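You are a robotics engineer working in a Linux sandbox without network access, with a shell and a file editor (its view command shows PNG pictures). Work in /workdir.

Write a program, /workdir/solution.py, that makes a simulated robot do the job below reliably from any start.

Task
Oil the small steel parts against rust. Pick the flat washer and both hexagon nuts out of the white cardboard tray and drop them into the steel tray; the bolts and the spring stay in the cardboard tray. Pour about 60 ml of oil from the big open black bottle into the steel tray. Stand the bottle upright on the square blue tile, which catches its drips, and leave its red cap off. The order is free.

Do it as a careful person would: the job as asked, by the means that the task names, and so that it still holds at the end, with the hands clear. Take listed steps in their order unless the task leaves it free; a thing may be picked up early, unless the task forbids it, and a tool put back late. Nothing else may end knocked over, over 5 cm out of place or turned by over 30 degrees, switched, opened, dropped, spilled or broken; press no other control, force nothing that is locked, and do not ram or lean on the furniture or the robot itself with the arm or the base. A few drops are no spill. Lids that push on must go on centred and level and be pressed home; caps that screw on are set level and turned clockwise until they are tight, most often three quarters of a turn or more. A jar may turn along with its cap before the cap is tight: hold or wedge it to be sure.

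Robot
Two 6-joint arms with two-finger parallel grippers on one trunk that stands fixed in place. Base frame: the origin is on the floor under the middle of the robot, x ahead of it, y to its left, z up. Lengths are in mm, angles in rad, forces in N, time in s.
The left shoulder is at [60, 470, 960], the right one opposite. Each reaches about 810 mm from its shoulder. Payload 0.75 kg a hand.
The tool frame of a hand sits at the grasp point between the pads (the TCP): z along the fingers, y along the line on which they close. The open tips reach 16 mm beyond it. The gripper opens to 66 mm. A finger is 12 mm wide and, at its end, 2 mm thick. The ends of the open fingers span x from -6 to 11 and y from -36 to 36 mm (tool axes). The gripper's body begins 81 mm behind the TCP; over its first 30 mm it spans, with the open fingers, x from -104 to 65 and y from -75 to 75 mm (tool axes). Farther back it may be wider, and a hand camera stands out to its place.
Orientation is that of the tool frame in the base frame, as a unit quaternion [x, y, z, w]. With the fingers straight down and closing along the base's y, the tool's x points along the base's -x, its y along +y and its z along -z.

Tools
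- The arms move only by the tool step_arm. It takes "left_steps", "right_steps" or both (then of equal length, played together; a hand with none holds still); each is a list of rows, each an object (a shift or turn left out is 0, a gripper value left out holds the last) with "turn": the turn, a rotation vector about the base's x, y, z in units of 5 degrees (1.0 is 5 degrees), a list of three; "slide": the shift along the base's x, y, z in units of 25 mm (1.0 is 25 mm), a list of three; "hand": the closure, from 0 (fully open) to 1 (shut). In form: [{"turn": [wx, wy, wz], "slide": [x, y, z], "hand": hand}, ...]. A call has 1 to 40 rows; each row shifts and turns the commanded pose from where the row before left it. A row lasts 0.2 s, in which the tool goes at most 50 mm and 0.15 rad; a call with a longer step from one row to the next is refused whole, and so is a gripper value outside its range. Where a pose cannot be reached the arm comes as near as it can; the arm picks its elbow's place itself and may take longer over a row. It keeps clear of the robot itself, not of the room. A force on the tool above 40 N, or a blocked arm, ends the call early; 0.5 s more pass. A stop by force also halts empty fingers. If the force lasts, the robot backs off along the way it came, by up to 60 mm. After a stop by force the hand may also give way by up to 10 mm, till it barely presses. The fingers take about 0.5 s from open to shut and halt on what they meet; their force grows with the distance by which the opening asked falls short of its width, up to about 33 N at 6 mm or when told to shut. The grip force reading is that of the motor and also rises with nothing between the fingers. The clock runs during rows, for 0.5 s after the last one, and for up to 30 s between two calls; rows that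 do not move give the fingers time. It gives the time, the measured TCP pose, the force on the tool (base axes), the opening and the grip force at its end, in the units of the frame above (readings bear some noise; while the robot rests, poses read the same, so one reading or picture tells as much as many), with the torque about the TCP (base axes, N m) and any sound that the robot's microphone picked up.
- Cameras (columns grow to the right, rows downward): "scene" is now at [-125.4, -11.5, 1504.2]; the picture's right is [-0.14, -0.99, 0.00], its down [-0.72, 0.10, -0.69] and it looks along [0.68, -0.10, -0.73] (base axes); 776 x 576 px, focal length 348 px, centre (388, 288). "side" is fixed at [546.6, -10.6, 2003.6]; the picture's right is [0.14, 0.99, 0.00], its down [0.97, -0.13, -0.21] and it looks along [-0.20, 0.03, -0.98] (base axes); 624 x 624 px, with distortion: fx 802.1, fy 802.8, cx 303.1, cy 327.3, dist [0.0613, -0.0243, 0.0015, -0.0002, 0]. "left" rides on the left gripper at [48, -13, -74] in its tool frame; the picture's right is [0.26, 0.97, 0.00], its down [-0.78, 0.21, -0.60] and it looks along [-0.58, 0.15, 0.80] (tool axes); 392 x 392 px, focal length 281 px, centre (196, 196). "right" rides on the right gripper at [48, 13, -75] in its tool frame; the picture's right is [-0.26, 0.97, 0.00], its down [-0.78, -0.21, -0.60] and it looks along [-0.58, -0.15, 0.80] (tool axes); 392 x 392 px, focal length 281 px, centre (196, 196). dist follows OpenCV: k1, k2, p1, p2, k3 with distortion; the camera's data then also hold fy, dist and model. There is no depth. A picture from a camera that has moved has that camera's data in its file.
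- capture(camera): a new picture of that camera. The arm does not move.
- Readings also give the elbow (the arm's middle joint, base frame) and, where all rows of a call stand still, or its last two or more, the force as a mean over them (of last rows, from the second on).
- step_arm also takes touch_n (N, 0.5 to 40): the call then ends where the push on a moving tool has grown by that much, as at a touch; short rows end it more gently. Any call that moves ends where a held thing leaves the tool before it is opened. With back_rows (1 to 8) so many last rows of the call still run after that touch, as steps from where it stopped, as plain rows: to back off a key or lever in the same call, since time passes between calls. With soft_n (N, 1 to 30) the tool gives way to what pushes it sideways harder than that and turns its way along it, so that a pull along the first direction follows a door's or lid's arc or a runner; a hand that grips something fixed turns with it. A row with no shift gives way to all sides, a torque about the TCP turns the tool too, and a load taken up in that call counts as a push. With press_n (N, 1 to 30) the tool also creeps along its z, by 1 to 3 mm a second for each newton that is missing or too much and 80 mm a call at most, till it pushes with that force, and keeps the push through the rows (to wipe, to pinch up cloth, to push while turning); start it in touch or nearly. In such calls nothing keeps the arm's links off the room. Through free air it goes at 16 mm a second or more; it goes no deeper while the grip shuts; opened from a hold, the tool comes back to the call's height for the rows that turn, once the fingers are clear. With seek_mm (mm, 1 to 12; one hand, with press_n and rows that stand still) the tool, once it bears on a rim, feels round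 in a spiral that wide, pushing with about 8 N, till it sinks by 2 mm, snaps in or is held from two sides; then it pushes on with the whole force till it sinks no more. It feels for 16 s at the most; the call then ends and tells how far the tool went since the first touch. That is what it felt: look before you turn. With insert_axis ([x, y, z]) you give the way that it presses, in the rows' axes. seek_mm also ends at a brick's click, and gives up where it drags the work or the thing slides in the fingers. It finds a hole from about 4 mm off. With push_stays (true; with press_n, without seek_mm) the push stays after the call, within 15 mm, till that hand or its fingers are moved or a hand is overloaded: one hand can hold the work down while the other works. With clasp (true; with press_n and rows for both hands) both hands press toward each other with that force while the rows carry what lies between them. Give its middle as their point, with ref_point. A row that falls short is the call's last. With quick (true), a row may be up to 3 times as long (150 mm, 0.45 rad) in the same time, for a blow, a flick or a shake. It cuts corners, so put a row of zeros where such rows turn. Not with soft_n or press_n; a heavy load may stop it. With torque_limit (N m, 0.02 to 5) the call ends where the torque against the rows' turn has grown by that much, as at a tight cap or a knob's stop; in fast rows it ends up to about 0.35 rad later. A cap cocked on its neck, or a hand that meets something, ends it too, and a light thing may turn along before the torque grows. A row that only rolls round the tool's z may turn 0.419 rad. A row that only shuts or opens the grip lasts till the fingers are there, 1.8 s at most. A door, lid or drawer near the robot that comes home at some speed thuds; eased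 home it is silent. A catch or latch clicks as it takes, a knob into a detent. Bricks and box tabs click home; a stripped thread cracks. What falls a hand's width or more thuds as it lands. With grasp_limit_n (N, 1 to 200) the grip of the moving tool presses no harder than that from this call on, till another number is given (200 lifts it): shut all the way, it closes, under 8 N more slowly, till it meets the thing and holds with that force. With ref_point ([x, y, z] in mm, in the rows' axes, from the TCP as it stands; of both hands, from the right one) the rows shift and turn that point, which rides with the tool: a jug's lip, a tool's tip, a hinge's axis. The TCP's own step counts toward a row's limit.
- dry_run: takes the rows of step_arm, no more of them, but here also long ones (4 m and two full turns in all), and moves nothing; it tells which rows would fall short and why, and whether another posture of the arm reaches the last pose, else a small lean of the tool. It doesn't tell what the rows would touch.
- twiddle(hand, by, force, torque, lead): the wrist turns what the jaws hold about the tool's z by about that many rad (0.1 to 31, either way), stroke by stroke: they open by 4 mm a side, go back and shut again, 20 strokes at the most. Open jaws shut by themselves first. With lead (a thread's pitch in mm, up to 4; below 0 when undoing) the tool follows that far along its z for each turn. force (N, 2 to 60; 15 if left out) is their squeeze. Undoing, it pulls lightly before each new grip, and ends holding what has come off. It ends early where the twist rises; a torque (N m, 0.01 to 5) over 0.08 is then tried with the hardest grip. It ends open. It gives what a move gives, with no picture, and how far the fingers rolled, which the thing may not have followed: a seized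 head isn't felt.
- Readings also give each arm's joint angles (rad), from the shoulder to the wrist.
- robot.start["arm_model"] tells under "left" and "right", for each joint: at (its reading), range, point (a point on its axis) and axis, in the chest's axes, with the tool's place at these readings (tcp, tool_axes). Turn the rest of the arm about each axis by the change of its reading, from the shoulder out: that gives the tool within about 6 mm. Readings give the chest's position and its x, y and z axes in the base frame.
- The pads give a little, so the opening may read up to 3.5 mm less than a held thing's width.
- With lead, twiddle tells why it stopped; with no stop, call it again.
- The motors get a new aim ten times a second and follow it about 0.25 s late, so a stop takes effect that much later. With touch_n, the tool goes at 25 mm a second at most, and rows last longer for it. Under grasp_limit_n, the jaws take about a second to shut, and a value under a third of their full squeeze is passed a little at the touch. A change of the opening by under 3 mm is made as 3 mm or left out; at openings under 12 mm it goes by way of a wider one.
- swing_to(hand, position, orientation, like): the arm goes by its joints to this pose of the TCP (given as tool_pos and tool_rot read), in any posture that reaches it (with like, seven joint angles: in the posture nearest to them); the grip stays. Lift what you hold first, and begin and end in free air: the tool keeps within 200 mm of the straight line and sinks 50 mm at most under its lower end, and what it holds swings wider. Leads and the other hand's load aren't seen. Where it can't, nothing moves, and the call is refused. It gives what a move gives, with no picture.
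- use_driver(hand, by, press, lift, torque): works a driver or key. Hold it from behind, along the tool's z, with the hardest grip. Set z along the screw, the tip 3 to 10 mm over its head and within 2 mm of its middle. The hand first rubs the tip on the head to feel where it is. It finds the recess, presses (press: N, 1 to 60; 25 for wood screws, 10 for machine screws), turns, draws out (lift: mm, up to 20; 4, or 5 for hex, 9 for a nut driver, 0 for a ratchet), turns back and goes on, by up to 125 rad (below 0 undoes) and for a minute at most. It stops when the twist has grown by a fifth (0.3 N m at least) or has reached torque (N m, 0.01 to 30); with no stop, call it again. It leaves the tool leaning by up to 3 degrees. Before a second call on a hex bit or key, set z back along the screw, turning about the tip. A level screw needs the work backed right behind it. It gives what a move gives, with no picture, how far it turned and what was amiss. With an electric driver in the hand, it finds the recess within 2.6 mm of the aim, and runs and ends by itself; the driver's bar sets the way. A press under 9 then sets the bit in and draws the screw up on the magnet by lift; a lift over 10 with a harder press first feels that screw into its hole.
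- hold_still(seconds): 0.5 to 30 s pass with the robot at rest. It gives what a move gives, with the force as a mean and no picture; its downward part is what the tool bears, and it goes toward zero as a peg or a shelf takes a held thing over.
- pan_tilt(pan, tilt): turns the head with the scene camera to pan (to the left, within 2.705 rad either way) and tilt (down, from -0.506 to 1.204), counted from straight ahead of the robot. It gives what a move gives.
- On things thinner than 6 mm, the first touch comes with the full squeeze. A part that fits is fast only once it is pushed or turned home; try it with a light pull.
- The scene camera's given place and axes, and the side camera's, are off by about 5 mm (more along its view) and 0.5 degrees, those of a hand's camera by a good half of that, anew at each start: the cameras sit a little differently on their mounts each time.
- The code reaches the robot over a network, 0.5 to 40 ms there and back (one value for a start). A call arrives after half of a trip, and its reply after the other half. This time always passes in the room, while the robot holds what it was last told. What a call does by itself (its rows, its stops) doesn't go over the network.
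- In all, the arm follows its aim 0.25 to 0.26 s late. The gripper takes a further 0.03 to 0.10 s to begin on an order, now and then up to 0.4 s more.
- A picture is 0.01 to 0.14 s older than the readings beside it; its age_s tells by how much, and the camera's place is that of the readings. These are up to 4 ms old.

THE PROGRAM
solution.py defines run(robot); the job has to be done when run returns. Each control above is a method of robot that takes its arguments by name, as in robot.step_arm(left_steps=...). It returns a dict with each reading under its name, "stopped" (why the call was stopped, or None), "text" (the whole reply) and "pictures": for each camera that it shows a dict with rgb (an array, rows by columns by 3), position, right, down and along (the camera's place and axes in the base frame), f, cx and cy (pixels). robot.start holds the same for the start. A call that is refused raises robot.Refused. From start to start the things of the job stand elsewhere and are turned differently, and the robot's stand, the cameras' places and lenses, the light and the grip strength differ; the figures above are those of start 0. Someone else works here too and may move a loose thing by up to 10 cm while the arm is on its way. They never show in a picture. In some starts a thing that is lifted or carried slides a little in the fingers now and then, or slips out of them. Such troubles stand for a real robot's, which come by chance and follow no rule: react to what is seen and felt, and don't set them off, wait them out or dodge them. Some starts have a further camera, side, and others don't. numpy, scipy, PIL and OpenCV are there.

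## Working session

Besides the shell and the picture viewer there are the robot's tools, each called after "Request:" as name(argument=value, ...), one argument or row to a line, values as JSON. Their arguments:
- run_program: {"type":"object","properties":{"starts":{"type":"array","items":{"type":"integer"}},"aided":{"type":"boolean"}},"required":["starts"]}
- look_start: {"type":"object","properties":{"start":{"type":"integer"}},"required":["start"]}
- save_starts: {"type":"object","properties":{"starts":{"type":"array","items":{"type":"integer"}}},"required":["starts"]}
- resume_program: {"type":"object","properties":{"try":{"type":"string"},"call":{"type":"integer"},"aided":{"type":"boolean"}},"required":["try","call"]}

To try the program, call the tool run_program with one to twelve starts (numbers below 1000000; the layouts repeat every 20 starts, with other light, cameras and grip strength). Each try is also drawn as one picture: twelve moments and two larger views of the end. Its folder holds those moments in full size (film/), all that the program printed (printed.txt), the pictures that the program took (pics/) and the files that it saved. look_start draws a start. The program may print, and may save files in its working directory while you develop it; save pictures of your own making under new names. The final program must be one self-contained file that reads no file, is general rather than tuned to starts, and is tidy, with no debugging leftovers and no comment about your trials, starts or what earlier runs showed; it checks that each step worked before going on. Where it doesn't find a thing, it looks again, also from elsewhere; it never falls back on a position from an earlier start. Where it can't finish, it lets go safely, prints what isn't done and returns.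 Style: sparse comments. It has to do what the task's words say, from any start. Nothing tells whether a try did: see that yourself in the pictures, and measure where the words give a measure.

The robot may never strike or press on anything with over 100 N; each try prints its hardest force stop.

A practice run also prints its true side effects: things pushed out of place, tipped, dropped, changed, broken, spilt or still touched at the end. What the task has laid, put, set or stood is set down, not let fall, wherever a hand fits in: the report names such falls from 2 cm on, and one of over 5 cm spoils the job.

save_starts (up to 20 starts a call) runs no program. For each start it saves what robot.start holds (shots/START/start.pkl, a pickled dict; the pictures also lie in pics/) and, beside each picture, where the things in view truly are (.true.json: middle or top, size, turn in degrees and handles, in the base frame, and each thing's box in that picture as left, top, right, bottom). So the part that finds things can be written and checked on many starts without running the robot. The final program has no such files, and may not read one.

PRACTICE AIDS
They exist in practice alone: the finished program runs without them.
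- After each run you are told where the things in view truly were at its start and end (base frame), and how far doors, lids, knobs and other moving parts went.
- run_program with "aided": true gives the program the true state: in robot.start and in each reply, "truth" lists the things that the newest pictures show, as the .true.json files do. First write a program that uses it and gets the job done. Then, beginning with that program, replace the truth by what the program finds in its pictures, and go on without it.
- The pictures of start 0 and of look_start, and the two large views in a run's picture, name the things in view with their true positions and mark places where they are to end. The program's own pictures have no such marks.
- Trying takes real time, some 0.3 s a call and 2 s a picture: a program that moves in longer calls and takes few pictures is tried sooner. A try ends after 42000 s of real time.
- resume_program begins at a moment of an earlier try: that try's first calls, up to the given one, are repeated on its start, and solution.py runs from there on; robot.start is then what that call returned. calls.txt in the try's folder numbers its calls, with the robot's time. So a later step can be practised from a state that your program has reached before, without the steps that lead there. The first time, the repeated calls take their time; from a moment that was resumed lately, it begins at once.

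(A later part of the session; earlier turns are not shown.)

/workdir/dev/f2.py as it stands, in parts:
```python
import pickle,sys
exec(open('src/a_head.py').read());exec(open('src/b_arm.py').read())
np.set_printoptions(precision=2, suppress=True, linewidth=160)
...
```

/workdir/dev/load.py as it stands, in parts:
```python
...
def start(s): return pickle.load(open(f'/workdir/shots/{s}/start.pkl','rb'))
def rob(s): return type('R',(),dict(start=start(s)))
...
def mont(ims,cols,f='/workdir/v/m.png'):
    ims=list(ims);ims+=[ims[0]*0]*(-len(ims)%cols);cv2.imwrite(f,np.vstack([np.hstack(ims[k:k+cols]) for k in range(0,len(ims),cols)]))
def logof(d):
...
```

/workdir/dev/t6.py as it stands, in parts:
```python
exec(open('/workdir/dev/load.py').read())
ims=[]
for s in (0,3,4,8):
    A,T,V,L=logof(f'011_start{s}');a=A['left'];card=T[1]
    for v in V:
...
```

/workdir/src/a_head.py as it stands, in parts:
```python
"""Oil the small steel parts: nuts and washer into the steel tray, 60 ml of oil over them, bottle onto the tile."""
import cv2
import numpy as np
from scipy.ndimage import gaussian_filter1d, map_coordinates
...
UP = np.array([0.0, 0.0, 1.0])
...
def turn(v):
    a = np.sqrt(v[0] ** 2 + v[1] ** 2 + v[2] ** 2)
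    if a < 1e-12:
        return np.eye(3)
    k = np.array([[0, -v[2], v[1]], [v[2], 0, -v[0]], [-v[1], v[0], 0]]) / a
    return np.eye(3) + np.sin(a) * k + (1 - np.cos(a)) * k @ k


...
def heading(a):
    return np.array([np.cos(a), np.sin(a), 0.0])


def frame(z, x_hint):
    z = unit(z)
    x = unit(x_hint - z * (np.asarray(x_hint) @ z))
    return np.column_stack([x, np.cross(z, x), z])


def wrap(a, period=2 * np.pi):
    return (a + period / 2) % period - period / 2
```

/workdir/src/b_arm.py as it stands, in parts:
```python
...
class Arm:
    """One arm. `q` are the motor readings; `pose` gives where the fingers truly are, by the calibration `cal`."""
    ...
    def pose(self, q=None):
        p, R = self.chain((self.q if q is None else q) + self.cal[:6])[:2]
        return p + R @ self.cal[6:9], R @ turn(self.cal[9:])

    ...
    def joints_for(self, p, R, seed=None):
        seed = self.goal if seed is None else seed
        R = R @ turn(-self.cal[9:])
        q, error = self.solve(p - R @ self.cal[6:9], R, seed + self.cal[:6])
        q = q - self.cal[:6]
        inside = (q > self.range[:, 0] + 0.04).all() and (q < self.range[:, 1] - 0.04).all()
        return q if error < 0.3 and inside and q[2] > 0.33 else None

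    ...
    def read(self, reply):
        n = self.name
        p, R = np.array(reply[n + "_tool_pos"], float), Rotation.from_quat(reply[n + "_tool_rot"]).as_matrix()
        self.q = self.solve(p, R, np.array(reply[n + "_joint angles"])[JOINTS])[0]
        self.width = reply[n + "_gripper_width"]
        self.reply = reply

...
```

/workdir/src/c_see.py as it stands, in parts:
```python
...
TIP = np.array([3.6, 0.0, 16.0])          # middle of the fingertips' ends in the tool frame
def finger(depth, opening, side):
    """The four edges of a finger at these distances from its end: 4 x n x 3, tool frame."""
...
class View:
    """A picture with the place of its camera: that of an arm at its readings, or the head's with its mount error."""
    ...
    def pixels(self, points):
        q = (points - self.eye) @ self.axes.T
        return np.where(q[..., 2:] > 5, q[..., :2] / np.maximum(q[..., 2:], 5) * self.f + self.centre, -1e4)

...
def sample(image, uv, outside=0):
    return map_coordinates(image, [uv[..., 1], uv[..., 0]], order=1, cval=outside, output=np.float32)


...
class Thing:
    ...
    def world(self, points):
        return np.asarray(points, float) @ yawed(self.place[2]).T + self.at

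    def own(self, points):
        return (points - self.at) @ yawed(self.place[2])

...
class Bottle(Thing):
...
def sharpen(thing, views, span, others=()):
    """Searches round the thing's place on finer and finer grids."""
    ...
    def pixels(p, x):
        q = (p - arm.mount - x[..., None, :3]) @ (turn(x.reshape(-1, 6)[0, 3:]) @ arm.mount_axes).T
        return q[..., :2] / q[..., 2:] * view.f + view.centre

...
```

View /workdir/v/m.png

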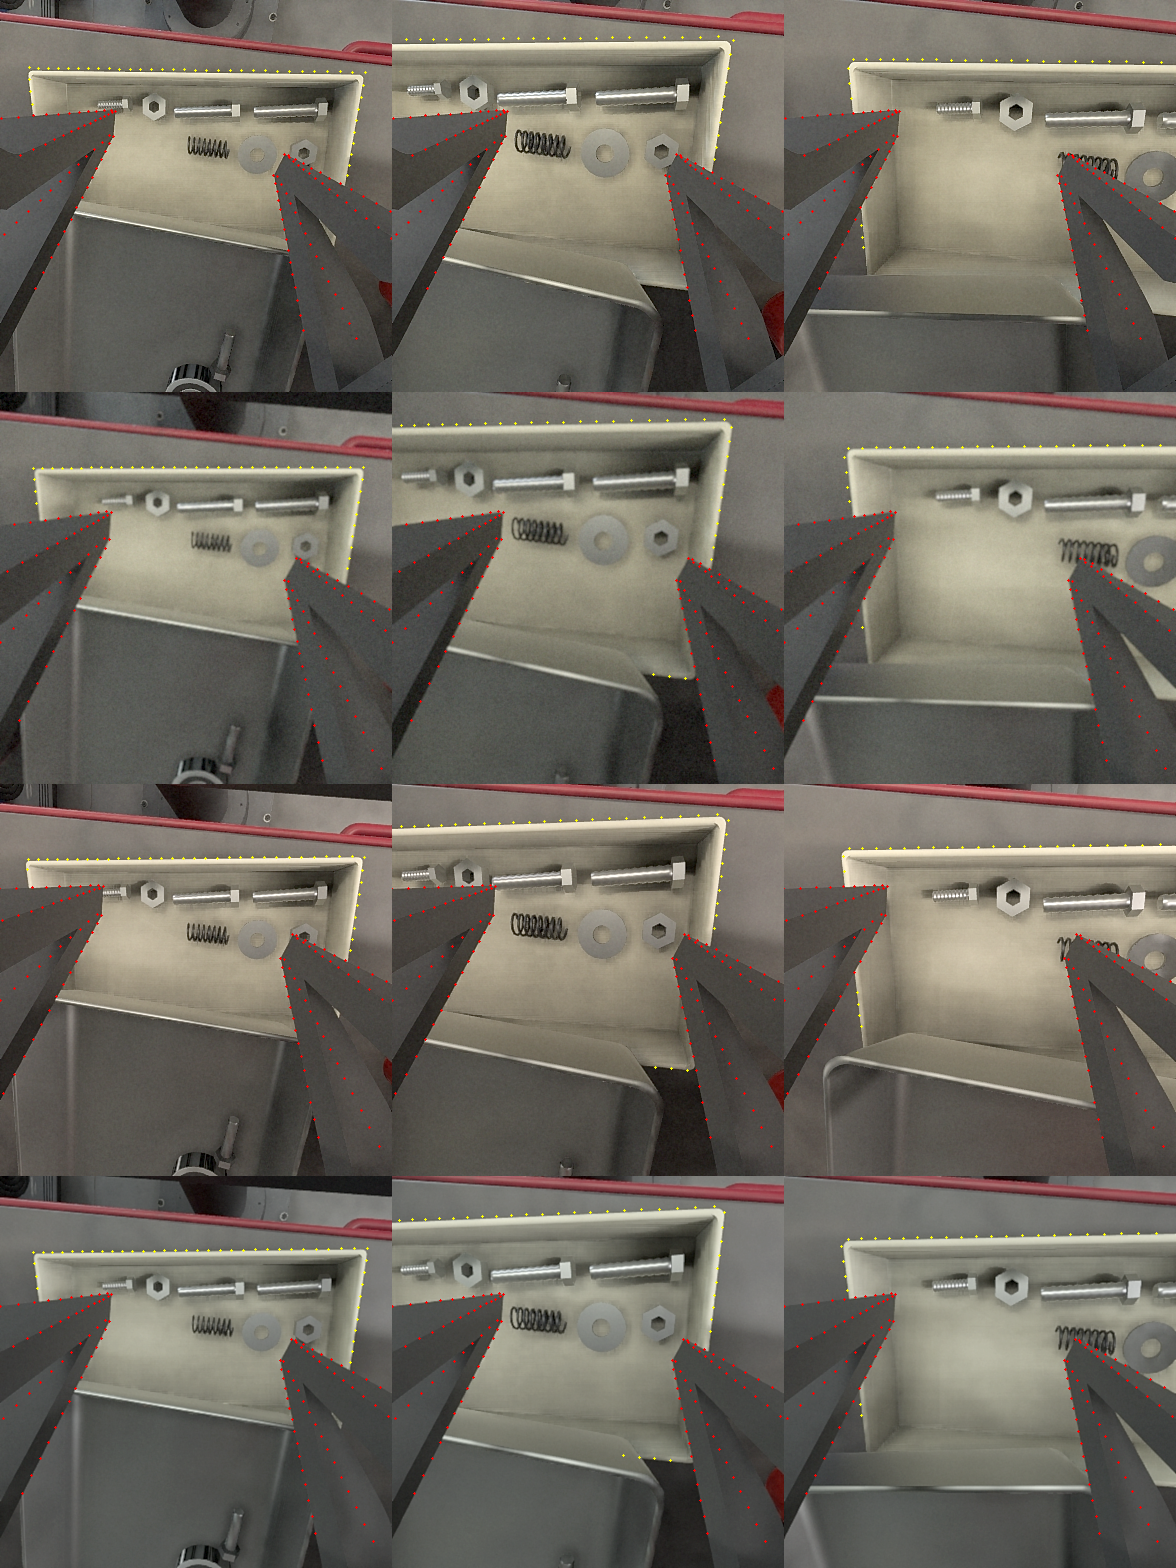

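```bash
cd /workdir && cat > src/d_parts.py <<'E'
# ---------------------------------------------------------------- small parts

class Part:
    """A washer or nut that lies flat: its outer and inner half widths, height and number of sides."""

    def __init__(self, name, outer, inner, height, sides):
        self.name, self.outer, self.inner, self.height, self.sides = name, outer, inner, height, sides

    def ring(self, half, yaw, count):
        """Points round the ring (as complex numbers) and the outward directions there."""
        a = (np.arange(count) + 0.5) * 2 * np.pi / count
        face = a - wrap(a, 2 * np.pi / self.sides)
        return half / np.cos(a - face) * np.exp(1j * (a + yaw)), np.exp(1j * (face + yaw))

    def stencil(self, yaw):
        stencil = np.zeros((71, 71), complex)
        for half, share in (self.outer, 0.7), (self.inner, 0.3):
            points, out = self.ring(half, yaw, 360)
            at = np.round(points * FINE + 35 + 35j)
            np.add.at(stencil, (at.imag.astype(int), at.real.astype(int)), share / 360 * out ** 2)
        return stencil


WASHER, NUT = Part("washer", 14, 5.3, 2, 360), Part("nut", 8, 4.2, 8, 6)
FINE = 2                                  # pixels a millimetre in a plan
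FLOOR = 4                                 # the cardboard's thickness


def plan(view, tray, half, height):
    """The picture laid flat on a level over the tray: grid points, edge directions as doubled angles, free mask."""
    x, y = np.meshgrid(*(np.arange(-h, h, 1 / FINE) for h in half))
    grid = tray.world(np.dstack([x, y, np.full_like(x, height)]))
    uv = view.pixels(grid)
    r, g, b = (np.log(sample(view.rgb[..., k], uv) + 15) for k in range(3))
    edge = power = 0
    for channel, blur, gain in ((r + g + b) / 3, 1.2, 1), ((r + g) / 2 - b, 1.8, 3):
        smooth = cv2.GaussianBlur(gain * channel, (0, 0), blur)
        slope = (cv2.Sobel(smooth, -1, 1, 0) + 1j * cv2.Sobel(smooth, -1, 0, 1)) / 8
        edge, power = edge + slope ** 2, power + np.abs(slope) ** 2
    free = sample(view.free, uv) > 0.9
    return grid, free * edge / (power + 0.018 ** 2), free


def spot(part, view, tray, half, floor, least=0.5):
    """All places in the tray where such a part shows, best first: score, the middle of its foot, yaw of a flat."""
    grid, edge, free = plan(view, tray, half, floor + part.height)
    yaws = np.arange(0, 2 * np.pi / part.sides - 0.01, 0.07)
    scores = []
    for yaw in yaws:
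        stencil = part.stencil(yaw)
        match = cv2.filter2D(edge.real, -1, stencil.real) + cv2.filter2D(edge.imag, -1, stencil.imag)
        scores.append(match / np.maximum(cv2.filter2D(np.float32(free), -1, np.abs(stencil)), 0.7))
    best, found = cv2.GaussianBlur(np.max(scores, 0), (0, 0), 0.8), []
    while best.max() > least:
        i, j = np.unravel_index(best.argmax(), best.shape)
        found.append((best[i, j], grid[i, j] - part.height * UP, tray.place[2] + yaws[np.argmax([s[i, j] for s in scores])]))
        cv2.circle(best, (int(j), int(i)), int(1.5 * part.outer * FINE), 0, -1)
    return found

E
cat > dev/t7.py <<'E'
exec(open('/workdir/dev/load.py').read())
ims=[]
for s in (0,3,4,8):
    A,T,V,L=logof(f'011_start{s}');a=A['left'];card=T[1]
    for k,v in enumerate([v for v in V if v.cam=='left'][2:8]):
        t0=time.time();o=f'{s} {v.tag:5s}'
        for part in(WASHER,NUT):
            o+=' | '+' '.join(f'{sc:.2f}({card.own(p)[0]*np.sign(np.sin(card.place[2])):.1f},{card.own(p)[1]*np.sign(np.sin(card.place[2])):.1f},{np.degrees(wrap(y,np.pi/3)):.0f})' for sc,p,y in spot(part,v,card,(100,55),4,0.3)[:4])
        print(o)
        if k in(3,4):
            grid,e,free=plan(v,card,(100,55),8);uv=v.pixels(grid)
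            ims+=[np.uint8(np.dstack([sample(v.rgb[...,c],uv) for c in(2,1,0)])),np.uint8(255*np.abs(e))[...,None].repeat(3,2)]
print(time.time()-t0)
mont(ims,4)
E
python3 dev/t7.py
```

```text
0       | 0.89(49.0,6.0,-25) 0.34(85.0,11.0,-25) | 0.87(-25.5,37.0,-25) 0.73(80.5,9.5,-25) 0.40(22.0,7.5,-0) 0.39(7.5,8.5,-8)
0       | 0.88(49.0,5.5,-25) | 0.85(-26.0,36.5,-25) 0.55(80.0,9.0,-25) 0.36(6.0,10.0,24) 0.35(22.5,8.0,16)
0       | 0.81(49.5,5.5,-25) 0.35(84.0,9.0,-25) 0.31(-98.5,-55.0,-25) | 0.83(80.5,9.0,-25) 0.83(-25.5,36.5,-25) 0.36(-100.0,-26.0,-25) 0.35(73.5,46.5,-25)
0 tray  | 0.88(49.5,4.0,-25) 0.30(14.0,11.5,-25) | 0.85(-26.0,35.0,-25) 0.68(80.0,8.0,-28) 0.31(6.5,7.0,-0)
0 tray  | 0.90(49.0,4.0,-25) 0.34(81.5,6.5,-25) 0.34(8.0,10.0,-25) 0.31(-31.5,33.5,-25) | 0.85(80.0,7.5,-25) 0.83(-26.5,35.0,-25) 0.43(22.5,6.0,16) 0.39(5.5,10.5,-0)
0 tray  | 0.73(48.5,5.0,-25) | 0.84(-25.5,35.5,-25) 0.38(45.5,4.0,-0) 0.32(46.0,34.0,-21)
3       | 0.86(49.0,5.5,-24) 0.40(-28.5,38.0,-24) 0.34(-85.0,-50.0,-24) 0.33(83.5,5.5,-24) | 0.83(-26.0,36.0,-24) 0.59(79.5,8.5,-24) 0.41(22.0,7.0,12) 0.38(48.0,4.0,-20)
3       | 0.85(49.5,5.5,-24) | 0.74(-26.0,36.0,-24) 0.43(22.5,9.0,-28) 0.37(6.0,10.5,28) 0.33(59.5,47.5,8)
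3       | 0.75(49.5,5.0,-24) 0.38(78.0,6.0,-24) 0.37(-100.0,-55.0,-24) 0.34(-31.0,37.5,-24) | 0.75(80.5,8.5,-24) 0.73(-25.5,36.0,-24) 0.33(68.5,45.0,-24) 0.31(93.5,45.5,-24)
3 tray  | 0.88(50.0,5.0,-24) 0.41(84.5,6.0,-24) 0.32(-29.5,38.5,-24) 0.31(16.5,10.0,-24) | 0.82(81.0,8.5,-24) 0.79(-25.0,36.0,-24) 0.35(22.0,9.5,24) 0.34(7.0,9.5,24)
3 tray  | 0.89(49.5,4.5,-24) 0.36(84.5,8.0,-24) 0.34(8.5,11.0,-24) 0.33(-25.5,37.5,-24) | 0.85(80.5,8.0,-24) 0.78(-25.5,35.5,-24) 0.40(23.5,6.5,8) 0.38(7.0,10.0,-20)
3 tray  | 0.91(49.5,5.0,-24) 0.34(12.5,11.0,-24) 0.31(-29.0,38.0,-24) | 0.82(-25.0,36.0,-24) 0.41(23.0,7.0,20) 0.39(8.0,8.5,-24) 0.35(48.0,35.5,-0)
4       | 0.89(49.0,6.0,-24) 0.37(-85.0,-52.0,-24) 0.34(74.0,53.5,-24) 0.33(81.5,14.0,-24) | 0.87(-25.5,37.0,-24) 0.65(80.0,9.0,-24) 0.36(22.0,7.5,13) 0.35(7.5,9.0,-24)
4       | 0.86(49.5,5.5,-24) | 0.78(-26.0,36.5,-24) 0.39(6.0,12.0,-4) 0.39(23.5,8.5,17) 0.34(52.5,5.5,-24)
4       | 0.82(49.5,5.5,-24) 0.43(-100.0,-54.0,-24) 0.35(84.0,7.5,-24) | 0.84(-25.5,36.5,-24) 0.83(80.5,9.0,-24) 0.36(74.5,46.5,-20) 0.30(17.0,12.5,-27)
4 tray  | 0.89(49.0,5.5,-24) 0.31(-31.0,38.5,-24) | 0.81(-26.5,36.0,-24) 0.41(80.0,9.0,-24) 0.35(-54.5,38.5,-20) 0.33(-38.5,37.5,29)
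4 tray  | 0.89(49.0,5.0,-24) 0.37(82.0,8.5,-24) 0.33(11.5,11.0,-24) | 0.86(79.5,8.5,-24) 0.58(-26.5,36.0,-24) 0.41(22.5,7.0,9) 0.41(4.5,10.0,-24)
4 tray  | 0.47(48.5,5.5,-24) 0.31(-30.5,39.0,-24) | 0.82(-26.0,36.0,-24) 0.35(46.0,34.5,-20) 0.32(43.5,8.5,-12)
8       | 0.85(49.0,5.0,-23) 0.46(-28.0,39.5,-23) 0.38(84.5,12.0,-23) | 0.86(-25.5,36.0,-23) 0.68(80.5,9.0,-23) 0.34(21.5,9.0,25) 0.33(50.0,5.0,-23)
8       | 0.88(49.0,5.0,-23) | 0.77(-26.0,36.0,-23) 0.37(13.0,11.0,-3) 0.31(-38.0,37.5,29)
8       | 0.85(49.5,5.5,-23) 0.37(-31.0,39.0,-23) 0.35(83.5,7.0,-23) | 0.85(80.0,9.0,-23) 0.79(-26.0,36.5,-23) 0.39(75.0,45.5,-23) 0.34(11.0,10.5,-27)
8 tray  | 0.88(49.5,4.5,-23) 0.39(84.0,6.0,-23) 0.32(14.0,11.0,-23) | 0.84(80.5,8.0,-23) 0.78(-25.5,35.5,-23) 0.38(22.0,7.0,1) 0.32(9.5,10.5,1)
8 tray  | 0.89(49.5,4.5,-23) 0.37(84.5,8.5,-23) 0.33(12.5,10.5,-23) | 0.86(80.5,8.0,-23) 0.79(-26.0,35.5,-23) 0.45(22.5,6.5,17) 0.37(5.0,9.5,-23)
8 tray  | 0.87(49.0,5.0,-23) 0.32(12.5,10.5,-23) 0.32(-30.0,39.0,-23) | 0.79(-25.5,36.0,-23) 0.33(48.5,6.5,-11) 0.32(48.5,34.0,17) 0.31(8.0,8.5,29)
0.27794766426086426
```

View /workdir/v/m.png

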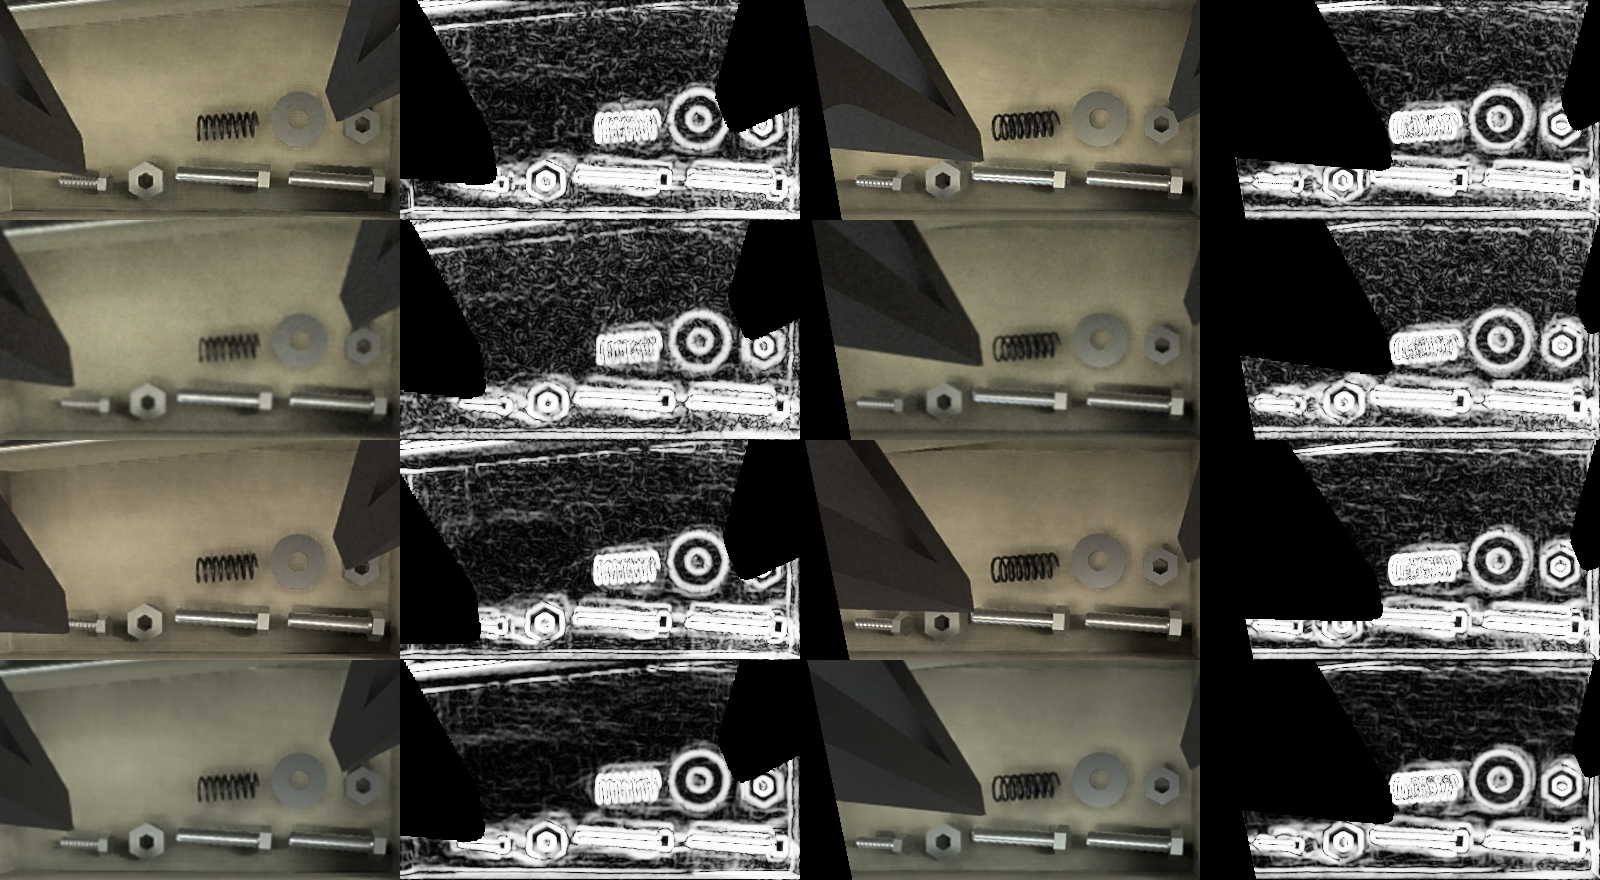

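```bash
cd /workdir && python3 - <<'E'
s=open('src/d_parts.py').read()
s=s.replace('''    return grid, free * edge / (power + 0.018 ** 2), free
''','''    return grid, free * edge / (power + 0.018 ** 2), free
''')
s+='''
def clutter(views, tray, part, at):
    """A function that gives the distance from points to whatever else lies in the cardboard tray."""
    strong = False
    for view in views:
        grid, edge, _ = plan(view, tray, (94, 49), FLOOR + 6)
        strong = strong | (np.abs(edge) > 0.8)
    strong &= np.linalg.norm((grid - at)[..., :2], axis=2) > part.outer + 3.5
    taken = cv2.morphologyEx(np.uint8(strong), cv2.MORPH_CLOSE, np.ones((7, 7)))
    taken = cv2.erode(taken, np.ones((4, 4)))
    distance = cv2.distanceTransform(1 - taken, cv2.DIST_L2, 5) - cv2.distanceTransform(taken, cv2.DIST_L2, 5)
    return lambda points: sample(distance / FINE, (tray.own(points)[:, :2] + [94, 49]) * FINE, 20)


def wall_gap(tray, half, thick, top, points):
    p = tray.own(points)
    q = np.abs(p[:, :2]) - half
    outside = np.linalg.norm(np.maximum(q, 0), axis=1) + np.minimum(q.max(1), 0)
    gaps = np.column_stack([np.maximum(outside, -outside - thick), p[:, 2] - top])
    return (np.linalg.norm(np.maximum(gaps, 0), axis=1) + np.minimum(gaps.max(1), 0)).min()


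def hand_points(arm, opening):
    """Points on the fingers, the face of the gripper's body and the camera, in the tool frame."""
    edges = np.concatenate([finger(np.arange(0, 97, 3), opening, side) for side in (-1, 1)]).reshape(2, 4, -1, 3)
    fingers = np.concatenate([edges, (edges + np.roll(edges, 1, 1)) / 2]).reshape(-1, 3)
    body = np.stack(np.meshgrid(np.linspace(-104, 65, 18), np.linspace(-75, 75, 16), -81), -1).reshape(-1, 3)
    camera = arm.mount + np.array([[i, j, 0] for i in (-14, 0, 14) for j in (-14, 0, 14)]) @ arm.mount_axes
    return np.vstack([fingers, body, camera])


def pinches(arm, part, at, yaw, card, steel, free):
    """Ways to pinch the part with both fingertips on the floor, the roomiest first: TCP from the part, rotation, opening."""
    found = []
    for facing in np.radians(np.arange(60, 281, 7.5)):
        off_flat = wrap(facing + np.pi / 2 - yaw, 2 * np.pi / part.sides)
        width = 2 * part.outer * np.cos(np.pi / part.sides - abs(off_flat)) / np.cos(np.pi / part.sides)
        for play in 2.5, 4:
            points = hand_points(arm, width + 2 * play)
            for lean in np.radians(np.arange(-20, 21, 5)):
                R = frame(-UP, heading(facing)) @ turn([0, lean, 0])
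                offset = -R @ TIP + 5 * abs(np.sin(lean)) * UP
                world = at + offset + points @ R.T
                cost = (np.exp(-wall_gap(card, (100, 55), 3, 40, world) / 2)
                        + np.exp((5 - wall_gap(steel, (135, 85), 12, 86, world)) / 3)
                        + 0.6 * np.exp(-free(world[world[:, 2] < at[2] + 9]).min() / 2)
                        + np.exp(-play / 1.2) + 4 * lean ** 2 / part.height
                        + 0.12 * np.sin(3 * off_flat) ** 2 + 0.02 * (facing - 2.8) ** 2)
                found.append((cost, offset, R, width + 2 * play))
    return sorted(found, key=lambda way: way[0])

'''
open('src/d_parts.py','w').write(s)
E
cat > dev/t8.py <<'E'
exec(open('/workdir/dev/load.py').read())
ims=[]
for s in (0,3,4,8):
    A,T,V,L=logof(f'011_start{s}');a=A['left'];card,steel=T[1:3]
    LV=[v for v in V if v.cam=='left'];H=[v for v in V if v.cam=='scene']
    p0=steel.place-card.place;t0=time.time();sc=sharpen(steel,LV[:5]+H[1:2],14,T);print(s,sc,p0[:2],(steel.place-card.place)[:2],np.degrees(wrap(steel.place[2],np.pi)),time.time()-t0)
    for part in(WASHER,NUT):
        for sc,at,yaw in spot(part,LV[4],card,(100,55),4):
            t0=time.time();free=clutter(LV[5:8],card,part,at);W=pinches(a,part,at,yaw,card,steel,free);c,off,R,op=W[0]
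            w=at+off+hand_points(a,op)@R.T
            print('  ',part.name,f'cost {c:.2f} facing {np.degrees(np.arctan2(R[1,0],R[0,0]))%360:.0f} z {R[:,2]} op {op:.1f} card {wall_gap(card,(100,55),3,40,w):.1f} steel {wall_gap(steel,(135,85),12,86,w):.1f} parts {free(w[w[:,2]<923]).min():.1f}',a.joints_for(at+off,R,LV[5].q),round(time.time()-t0,1))
            grid,e,fr=plan(LV[4],card,(100,55),8);uv=LV[4].pixels(grid);m=np.uint8(np.dstack([sample(LV[4].rgb[...,c],uv) for c in(2,1,0)]))
            m[(free(grid.reshape(-1,3))<0).reshape(m.shape[:2]),2]=255
            for u in (card.own(w[w[:,2]<923])[:,:2]+[100,55])*2: cv2.circle(m,tuple(np.int32(u)),1,(0,255,0),-1)
            ims.append(m)
mont(ims,3)
E
python3 dev/t8.py
```

```text
0 0.1534340119277927 [155.76   9.24] [159.26  -1.26] -0.4732241923420305 0.7812008857727051
   washer cost 0.97 facing 150 z [ 0.3  -0.17 -0.94] op 33.0 card 3.6 steel 13.2 parts 1.0 [ 0.76  0.09  1.94 -0.06  0.8   0.28] 0.3
   nut cost 1.63 facing 90 z [ 0.    0.09 -1.  ] op 23.4 card 4.5 steel 5.6 parts 0.7 [ 0.71  0.26  1.67  0.    1.3  -0.87] 0.3
   nut cost 2.47 facing 248 z [ 0.03  0.08 -1.  ] op 24.3 card -1.3 steel 13.2 parts 1.0 [ 0.91  0.44  1.38 -0.01  1.38  2.07] 0.3
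3 0.2019865204691887 [157.69  -2.37] [159.09   0.29] 0.036071625552012425 0.7311813831329346
   washer cost 0.94 facing 150 z [ 0.3  -0.17 -0.94] op 33.0 card 3.6 steel 12.2 parts 1.3 [ 1.01  0.12  1.91 -0.22  0.8   0.58] 0.3
   nut cost 1.85 facing 90 z [ 0.    0.09 -1.  ] op 23.4 card 4.3 steel 5.1 parts 0.3 [ 0.93  0.27  1.66 -0.06  1.27 -0.65] 0.3
   nut cost 2.42 facing 255 z [ 0.  0. -1.] op 25.3 card -1.4 steel 13.9 parts 2.4 [ 1.06  0.46  1.35 -0.01  1.31  2.35] 0.3
4 0.10650372018377144 [157.63  -2.85] [159.59   2.05] 0.5092958178940684 0.7557070255279541
   washer cost 0.89 facing 150 z [ 0.3  -0.17 -0.94] op 33.0 card 3.6 steel 13.0 parts 1.5 [ 0.9  -0.01  2.06 -0.16  0.77  0.46] 0.3
   nut cost 2.46 facing 255 z [ 0.04  0.17 -0.98] op 25.2 card -1.2 steel 10.8 parts 1.0 [ 1.05  0.4   1.45 -0.12  1.42  2.37] 0.3
   nut cost 1.73 facing 90 z [ 0.    0.09 -1.  ] op 23.4 card 4.1 steel 5.7 parts 0.2 [ 0.83  0.15  1.82 -0.05  1.24 -0.74] 0.3
8 0.21424141103571112 [164.64  -7.25] [159.6    2.41] 0.7639437268410898 0.745835542678833
   washer cost 0.82 facing 150 z [ 0.3  -0.17 -0.94] op 33.0 card 3.6 steel 12.9 parts 2.1 [ 0.99  0.12  1.91 -0.19  0.8   0.55] 0.3
   nut cost 1.91 facing 90 z [ 0.    0.09 -1.  ] op 23.3 card 4.4 steel 5.7 parts -0.4 [ 0.92  0.27  1.67 -0.04  1.27 -0.66] 0.3
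   nut cost 2.36 facing 255 z [ 0.04  0.17 -0.98] op 25.2 card -1.2 steel 10.8 parts 1.7 [ 1.1   0.56  1.2  -0.1   1.5   2.39] 0.3
```

View /workdir/v/m.png

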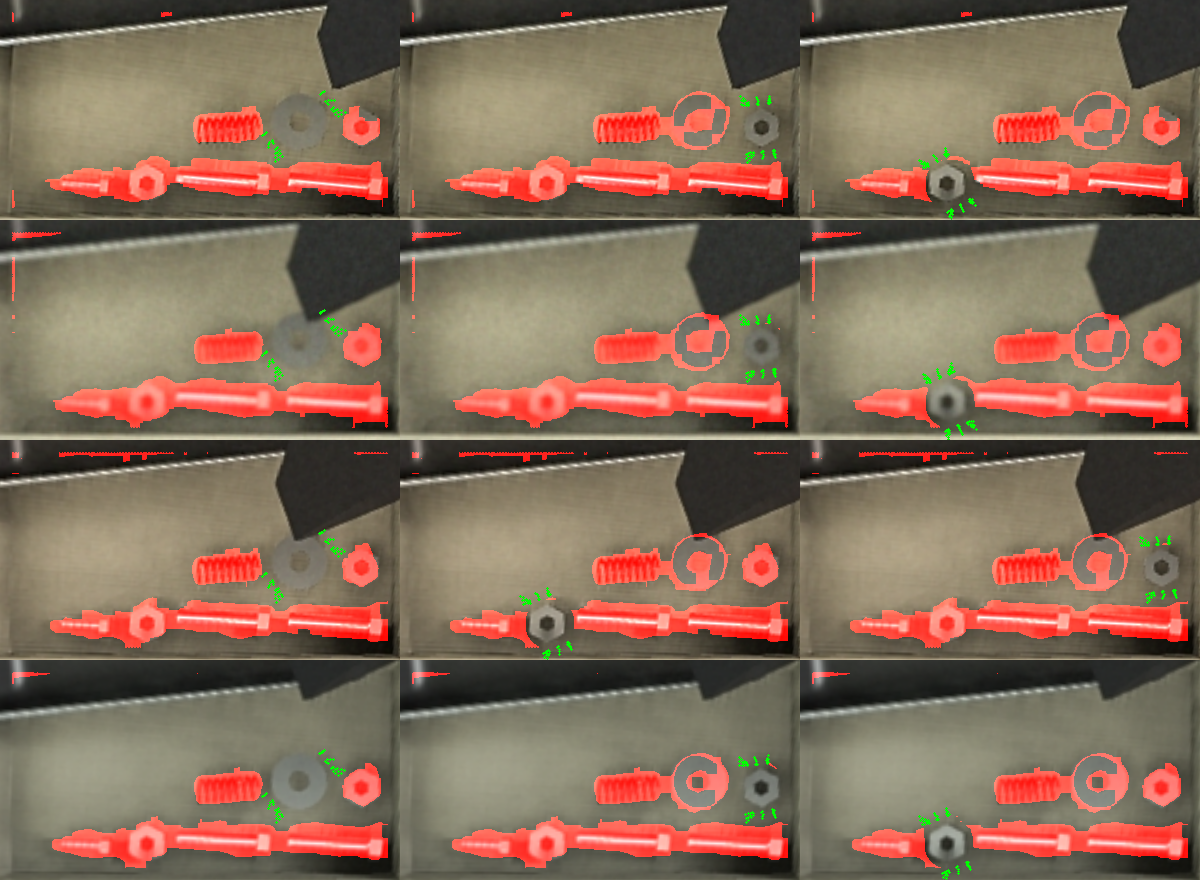

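```bash
cd /workdir && python3 - <<'E'
exec(open('/workdir/dev/load.py').read())
ims=[]
for s,h in ((0,'right'),(4,'left'),(5,'left'),(7,'left'),(9,'left'),(2,'left')):
    R=rob(s);a=Arm(R,h);v=View(R.start['pictures']['scene'],error=np.zeros(6));p,Q=a.pose();c=v.pixels(p+Q@[0,0,-70])
    x0,y0=np.int32(np.clip(c-85,0,v.size-170));m=cv2.resize(np.uint8(255*(v.rgb[y0:y0+170,x0:x0+170,::-1]/255)**.55),None,fx=3,fy=3,interpolation=cv2.INTER_CUBIC)
    B=np.array([[-104,-75,-81],[65,-75,-81],[65,75,-81],[-104,75,-81.]]);u=(v.pixels(p+B@Q.T)-[x0,y0]+.5)*3
    cv2.polylines(m,[np.int32(u)],True,(0,255,255),1);cv2.circle(m,tuple(np.int32(u[0])),4,(0,0,255));cv2.circle(m,tuple(np.int32(u[3])),4,(0,0,255))
    cv2.circle(m,tuple(np.int32((v.pixels(a.camera(a.q)[0])-[x0,y0]+.5)*3)),4,(0,255,0));ims.append(m)
mont(ims,3)
E
```

```text
(no output)
```

View /workdir/v/m.png

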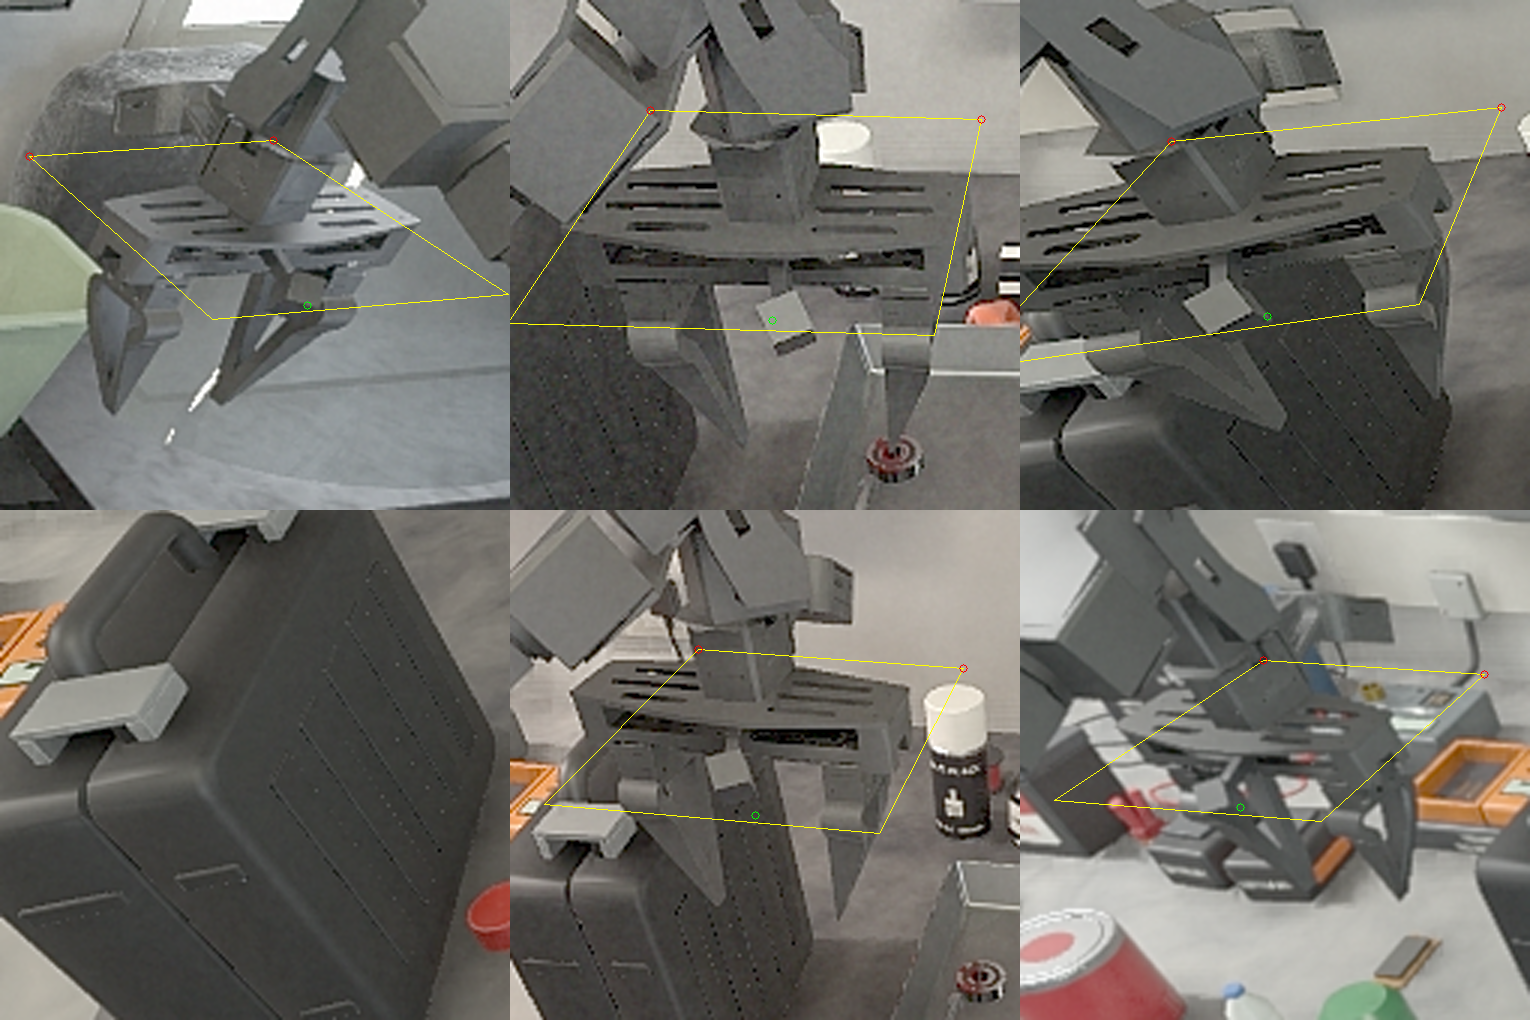

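```bash
cd /workdir && python3 - <<'E'
s=open('src/d_parts.py').read()
a=s.index('def clutter');b=s.index('def wall_gap')
s=s[:a]+'''def clutter(view, tray, part, at):
    """A function that gives the distance from points to whatever else lies in the cardboard tray."""
    grid, edge, _ = plan(view, tray, (94, 49), FLOOR + 6)
    strong = (np.abs(edge) > 0.9) & (np.linalg.norm((grid - at)[..., :2], axis=2) > part.outer + 4)
    taken = cv2.erode(cv2.dilate(np.uint8(strong), np.ones((7, 7))), np.ones((11, 11)))
    distance = cv2.distanceTransform(1 - taken, cv2.DIST_L2, 5) - cv2.distanceTransform(taken, cv2.DIST_L2, 5)
    return lambda points: sample(distance / FINE, (tray.own(points)[:, :2] + [94, 49]) * FINE, 20)


'''+s[b:]
a=s.index('def hand_points')
s=s[:a]+'''def hand_points(arm, opening):
    """Points on the fingers and on the fronts of their rail, the bracket and the camera, in the tool frame."""
    edges = np.array([finger(np.arange(0, 97, 3), opening, side) for side in (-1, 1)])
    fingers = np.array([edges, (edges + np.roll(edges, 1, 1)) / 2])
    rail = np.stack(np.meshgrid(np.linspace(-40, 40, 9), np.linspace(-75, 75, 16), -81), -1)
    bracket = np.stack(np.meshgrid(np.linspace(-104, -45, 7), np.linspace(-25, 25, 6), -88), -1)
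    camera = arm.mount + np.array([[i, j, 0] for i in (-12, 0, 12) for j in (-12, 0, 12)]) @ arm.mount_axes
    return np.vstack([points.reshape(-1, 3) for points in (fingers, rail, bracket, camera)])


def pinches(arm, part, at, yaw, card, steel, free):
    """Ways to pinch the part with both fingertips on the floor, the roomiest first: TCP from the part, rotation, opening."""
    found = []
    for facing in np.radians(np.arange(60, 281, 5)):
        off_flat = wrap(facing + np.pi / 2 - yaw, 2 * np.pi / part.sides)
        width = 2 * part.outer * np.cos(np.pi / part.sides - abs(off_flat)) / np.cos(np.pi / part.sides)
        for play in 2.5, 3.5:
            points = hand_points(arm, width + 2 * play)
            for lean, aside in itertools.product(np.radians(np.arange(-20, 21, 5)), (-2, 0, 2)):
                R = frame(-UP, heading(facing)) @ turn([0, lean, 0])
                offset = -R @ (TIP + [aside, 0, 0]) + (5 * abs(np.sin(lean)) + aside * R[2, 0]) * UP
                world = at + offset + points @ R.T
                raised = (offset + R @ (TIP + [aside, 0, 0]))[2] / part.height
                cost = (np.exp(-wall_gap(card, (100, 55), 3, 40, world) / 2)
                        + np.exp((3 - wall_gap(steel, (135, 85), 12, 86, world)) / 3)
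                        + 0.8 * np.exp(-free(world[world[:, 2] < at[2] + 5]).min() / 1.5)
                        + np.exp(-play / 1.2) + 2 * raised ** 2 + 0.4 * lean ** 2 + 0.015 * abs(aside)
                        + 0.15 * np.sin(3 * off_flat) ** 2 + 0.02 * (facing - 2.8) ** 2)
                found.append((cost, offset, R, width + 2 * play))
    return sorted(found, key=lambda way: way[0])

'''
open('src/d_parts.py','w').write(s)
s=open('src/a_head.py').read()
s=s.replace('import cv2\n','import itertools\n\nimport cv2\n')
open('src/a_head.py','w').write(s)
s=open('dev/t8.py').read()
s=s.replace('clutter(LV[5:8],','clutter(LV[5],').replace('<923','<919')
open('dev/t8.py','w').write(s)
E
python3 dev/t8.py
```

```text
0 0.1534340119277927 [155.76   9.24] [159.26  -1.26] -0.4732241923420305 0.8091833591461182
   washer cost 0.50 facing 180 z [ 0.09 -0.   -1.  ] op 33.0 card 13.4 steel 11.2 parts 2.0 [0.74 0.25 1.68 0.01 1.17 0.73] 1.0
   nut cost 0.84 facing 90 z [ 0.    0.17 -0.98] op 23.4 card 7.7 steel 5.5 parts 4.1 [ 0.75  0.3   1.62 -0.06  1.38 -0.82] 1.0
   nut cost 0.64 facing 185 z [-0.09 -0.01 -1.  ] op 21.1 card 5.7 steel 11.3 parts 1.1 [0.84 0.46 1.36 0.14 1.4  0.87] 1.0
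3 0.2019865204691887 [157.69  -2.37] [159.09   0.29] 0.036071625552012425 0.7744128704071045
   washer cost 0.63 facing 185 z [ 0.17  0.02 -0.98] op 33.0 card 14.2 steel 13.0 parts 1.5 [ 1.    0.25  1.69 -0.18  1.11  1.13] 1.0
   nut cost 0.86 facing 90 z [ 0.    0.17 -0.98] op 23.4 card 7.5 steel 5.1 parts 5.5 [ 0.96  0.31  1.6  -0.11  1.36 -0.61] 1.0
   nut cost 0.72 facing 185 z [-0.09 -0.01 -1.  ] op 21.1 card 7.9 steel 11.3 parts 0.8 [1.02 0.51 1.28 0.07 1.38 1.07] 1.0
4 0.10650372018377144 [157.63  -2.85] [159.59   2.05] 0.5092958178940684 0.7731437683105469
   washer cost 0.50 facing 180 z [ 0.09 -0.   -1.  ] op 33.0 card 13.2 steel 11.5 parts 2.0 [ 0.86  0.14  1.83 -0.06  1.11  0.87] 1.0
   nut cost 0.82 facing 185 z [-0.09 -0.01 -1.  ] op 21.2 card 5.3 steel 11.5 parts 0.6 [0.95 0.36 1.52 0.09 1.31 0.99] 1.0
   nut cost 0.73 facing 90 z [ 0.    0.17 -0.98] op 23.4 card 7.3 steel 6.2 parts 5.0 [ 0.86  0.19  1.77 -0.1   1.32 -0.69] 1.0
8 0.21424141103571112 [164.64  -7.25] [159.6    2.41] 0.7639437268410898 0.7464532852172852
   washer cost 0.56 facing 180 z [ 0.09 -0.   -1.  ] op 33.0 card 13.1 steel 11.5 parts 1.6 [ 0.95  0.27  1.66 -0.05  1.15  0.94] 1.0
   nut cost 0.73 facing 90 z [ 0.    0.17 -0.98] op 23.3 card 7.6 steel 6.2 parts 4.5 [ 0.95  0.31  1.6  -0.09  1.36 -0.63] 1.0
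   nut cost 0.52 facing 185 z [-0.09 -0.01 -1.  ] op 21.3 card 5.1 steel 11.5 parts 1.7 [1.01 0.51 1.29 0.1  1.38 1.05] 1.0
```

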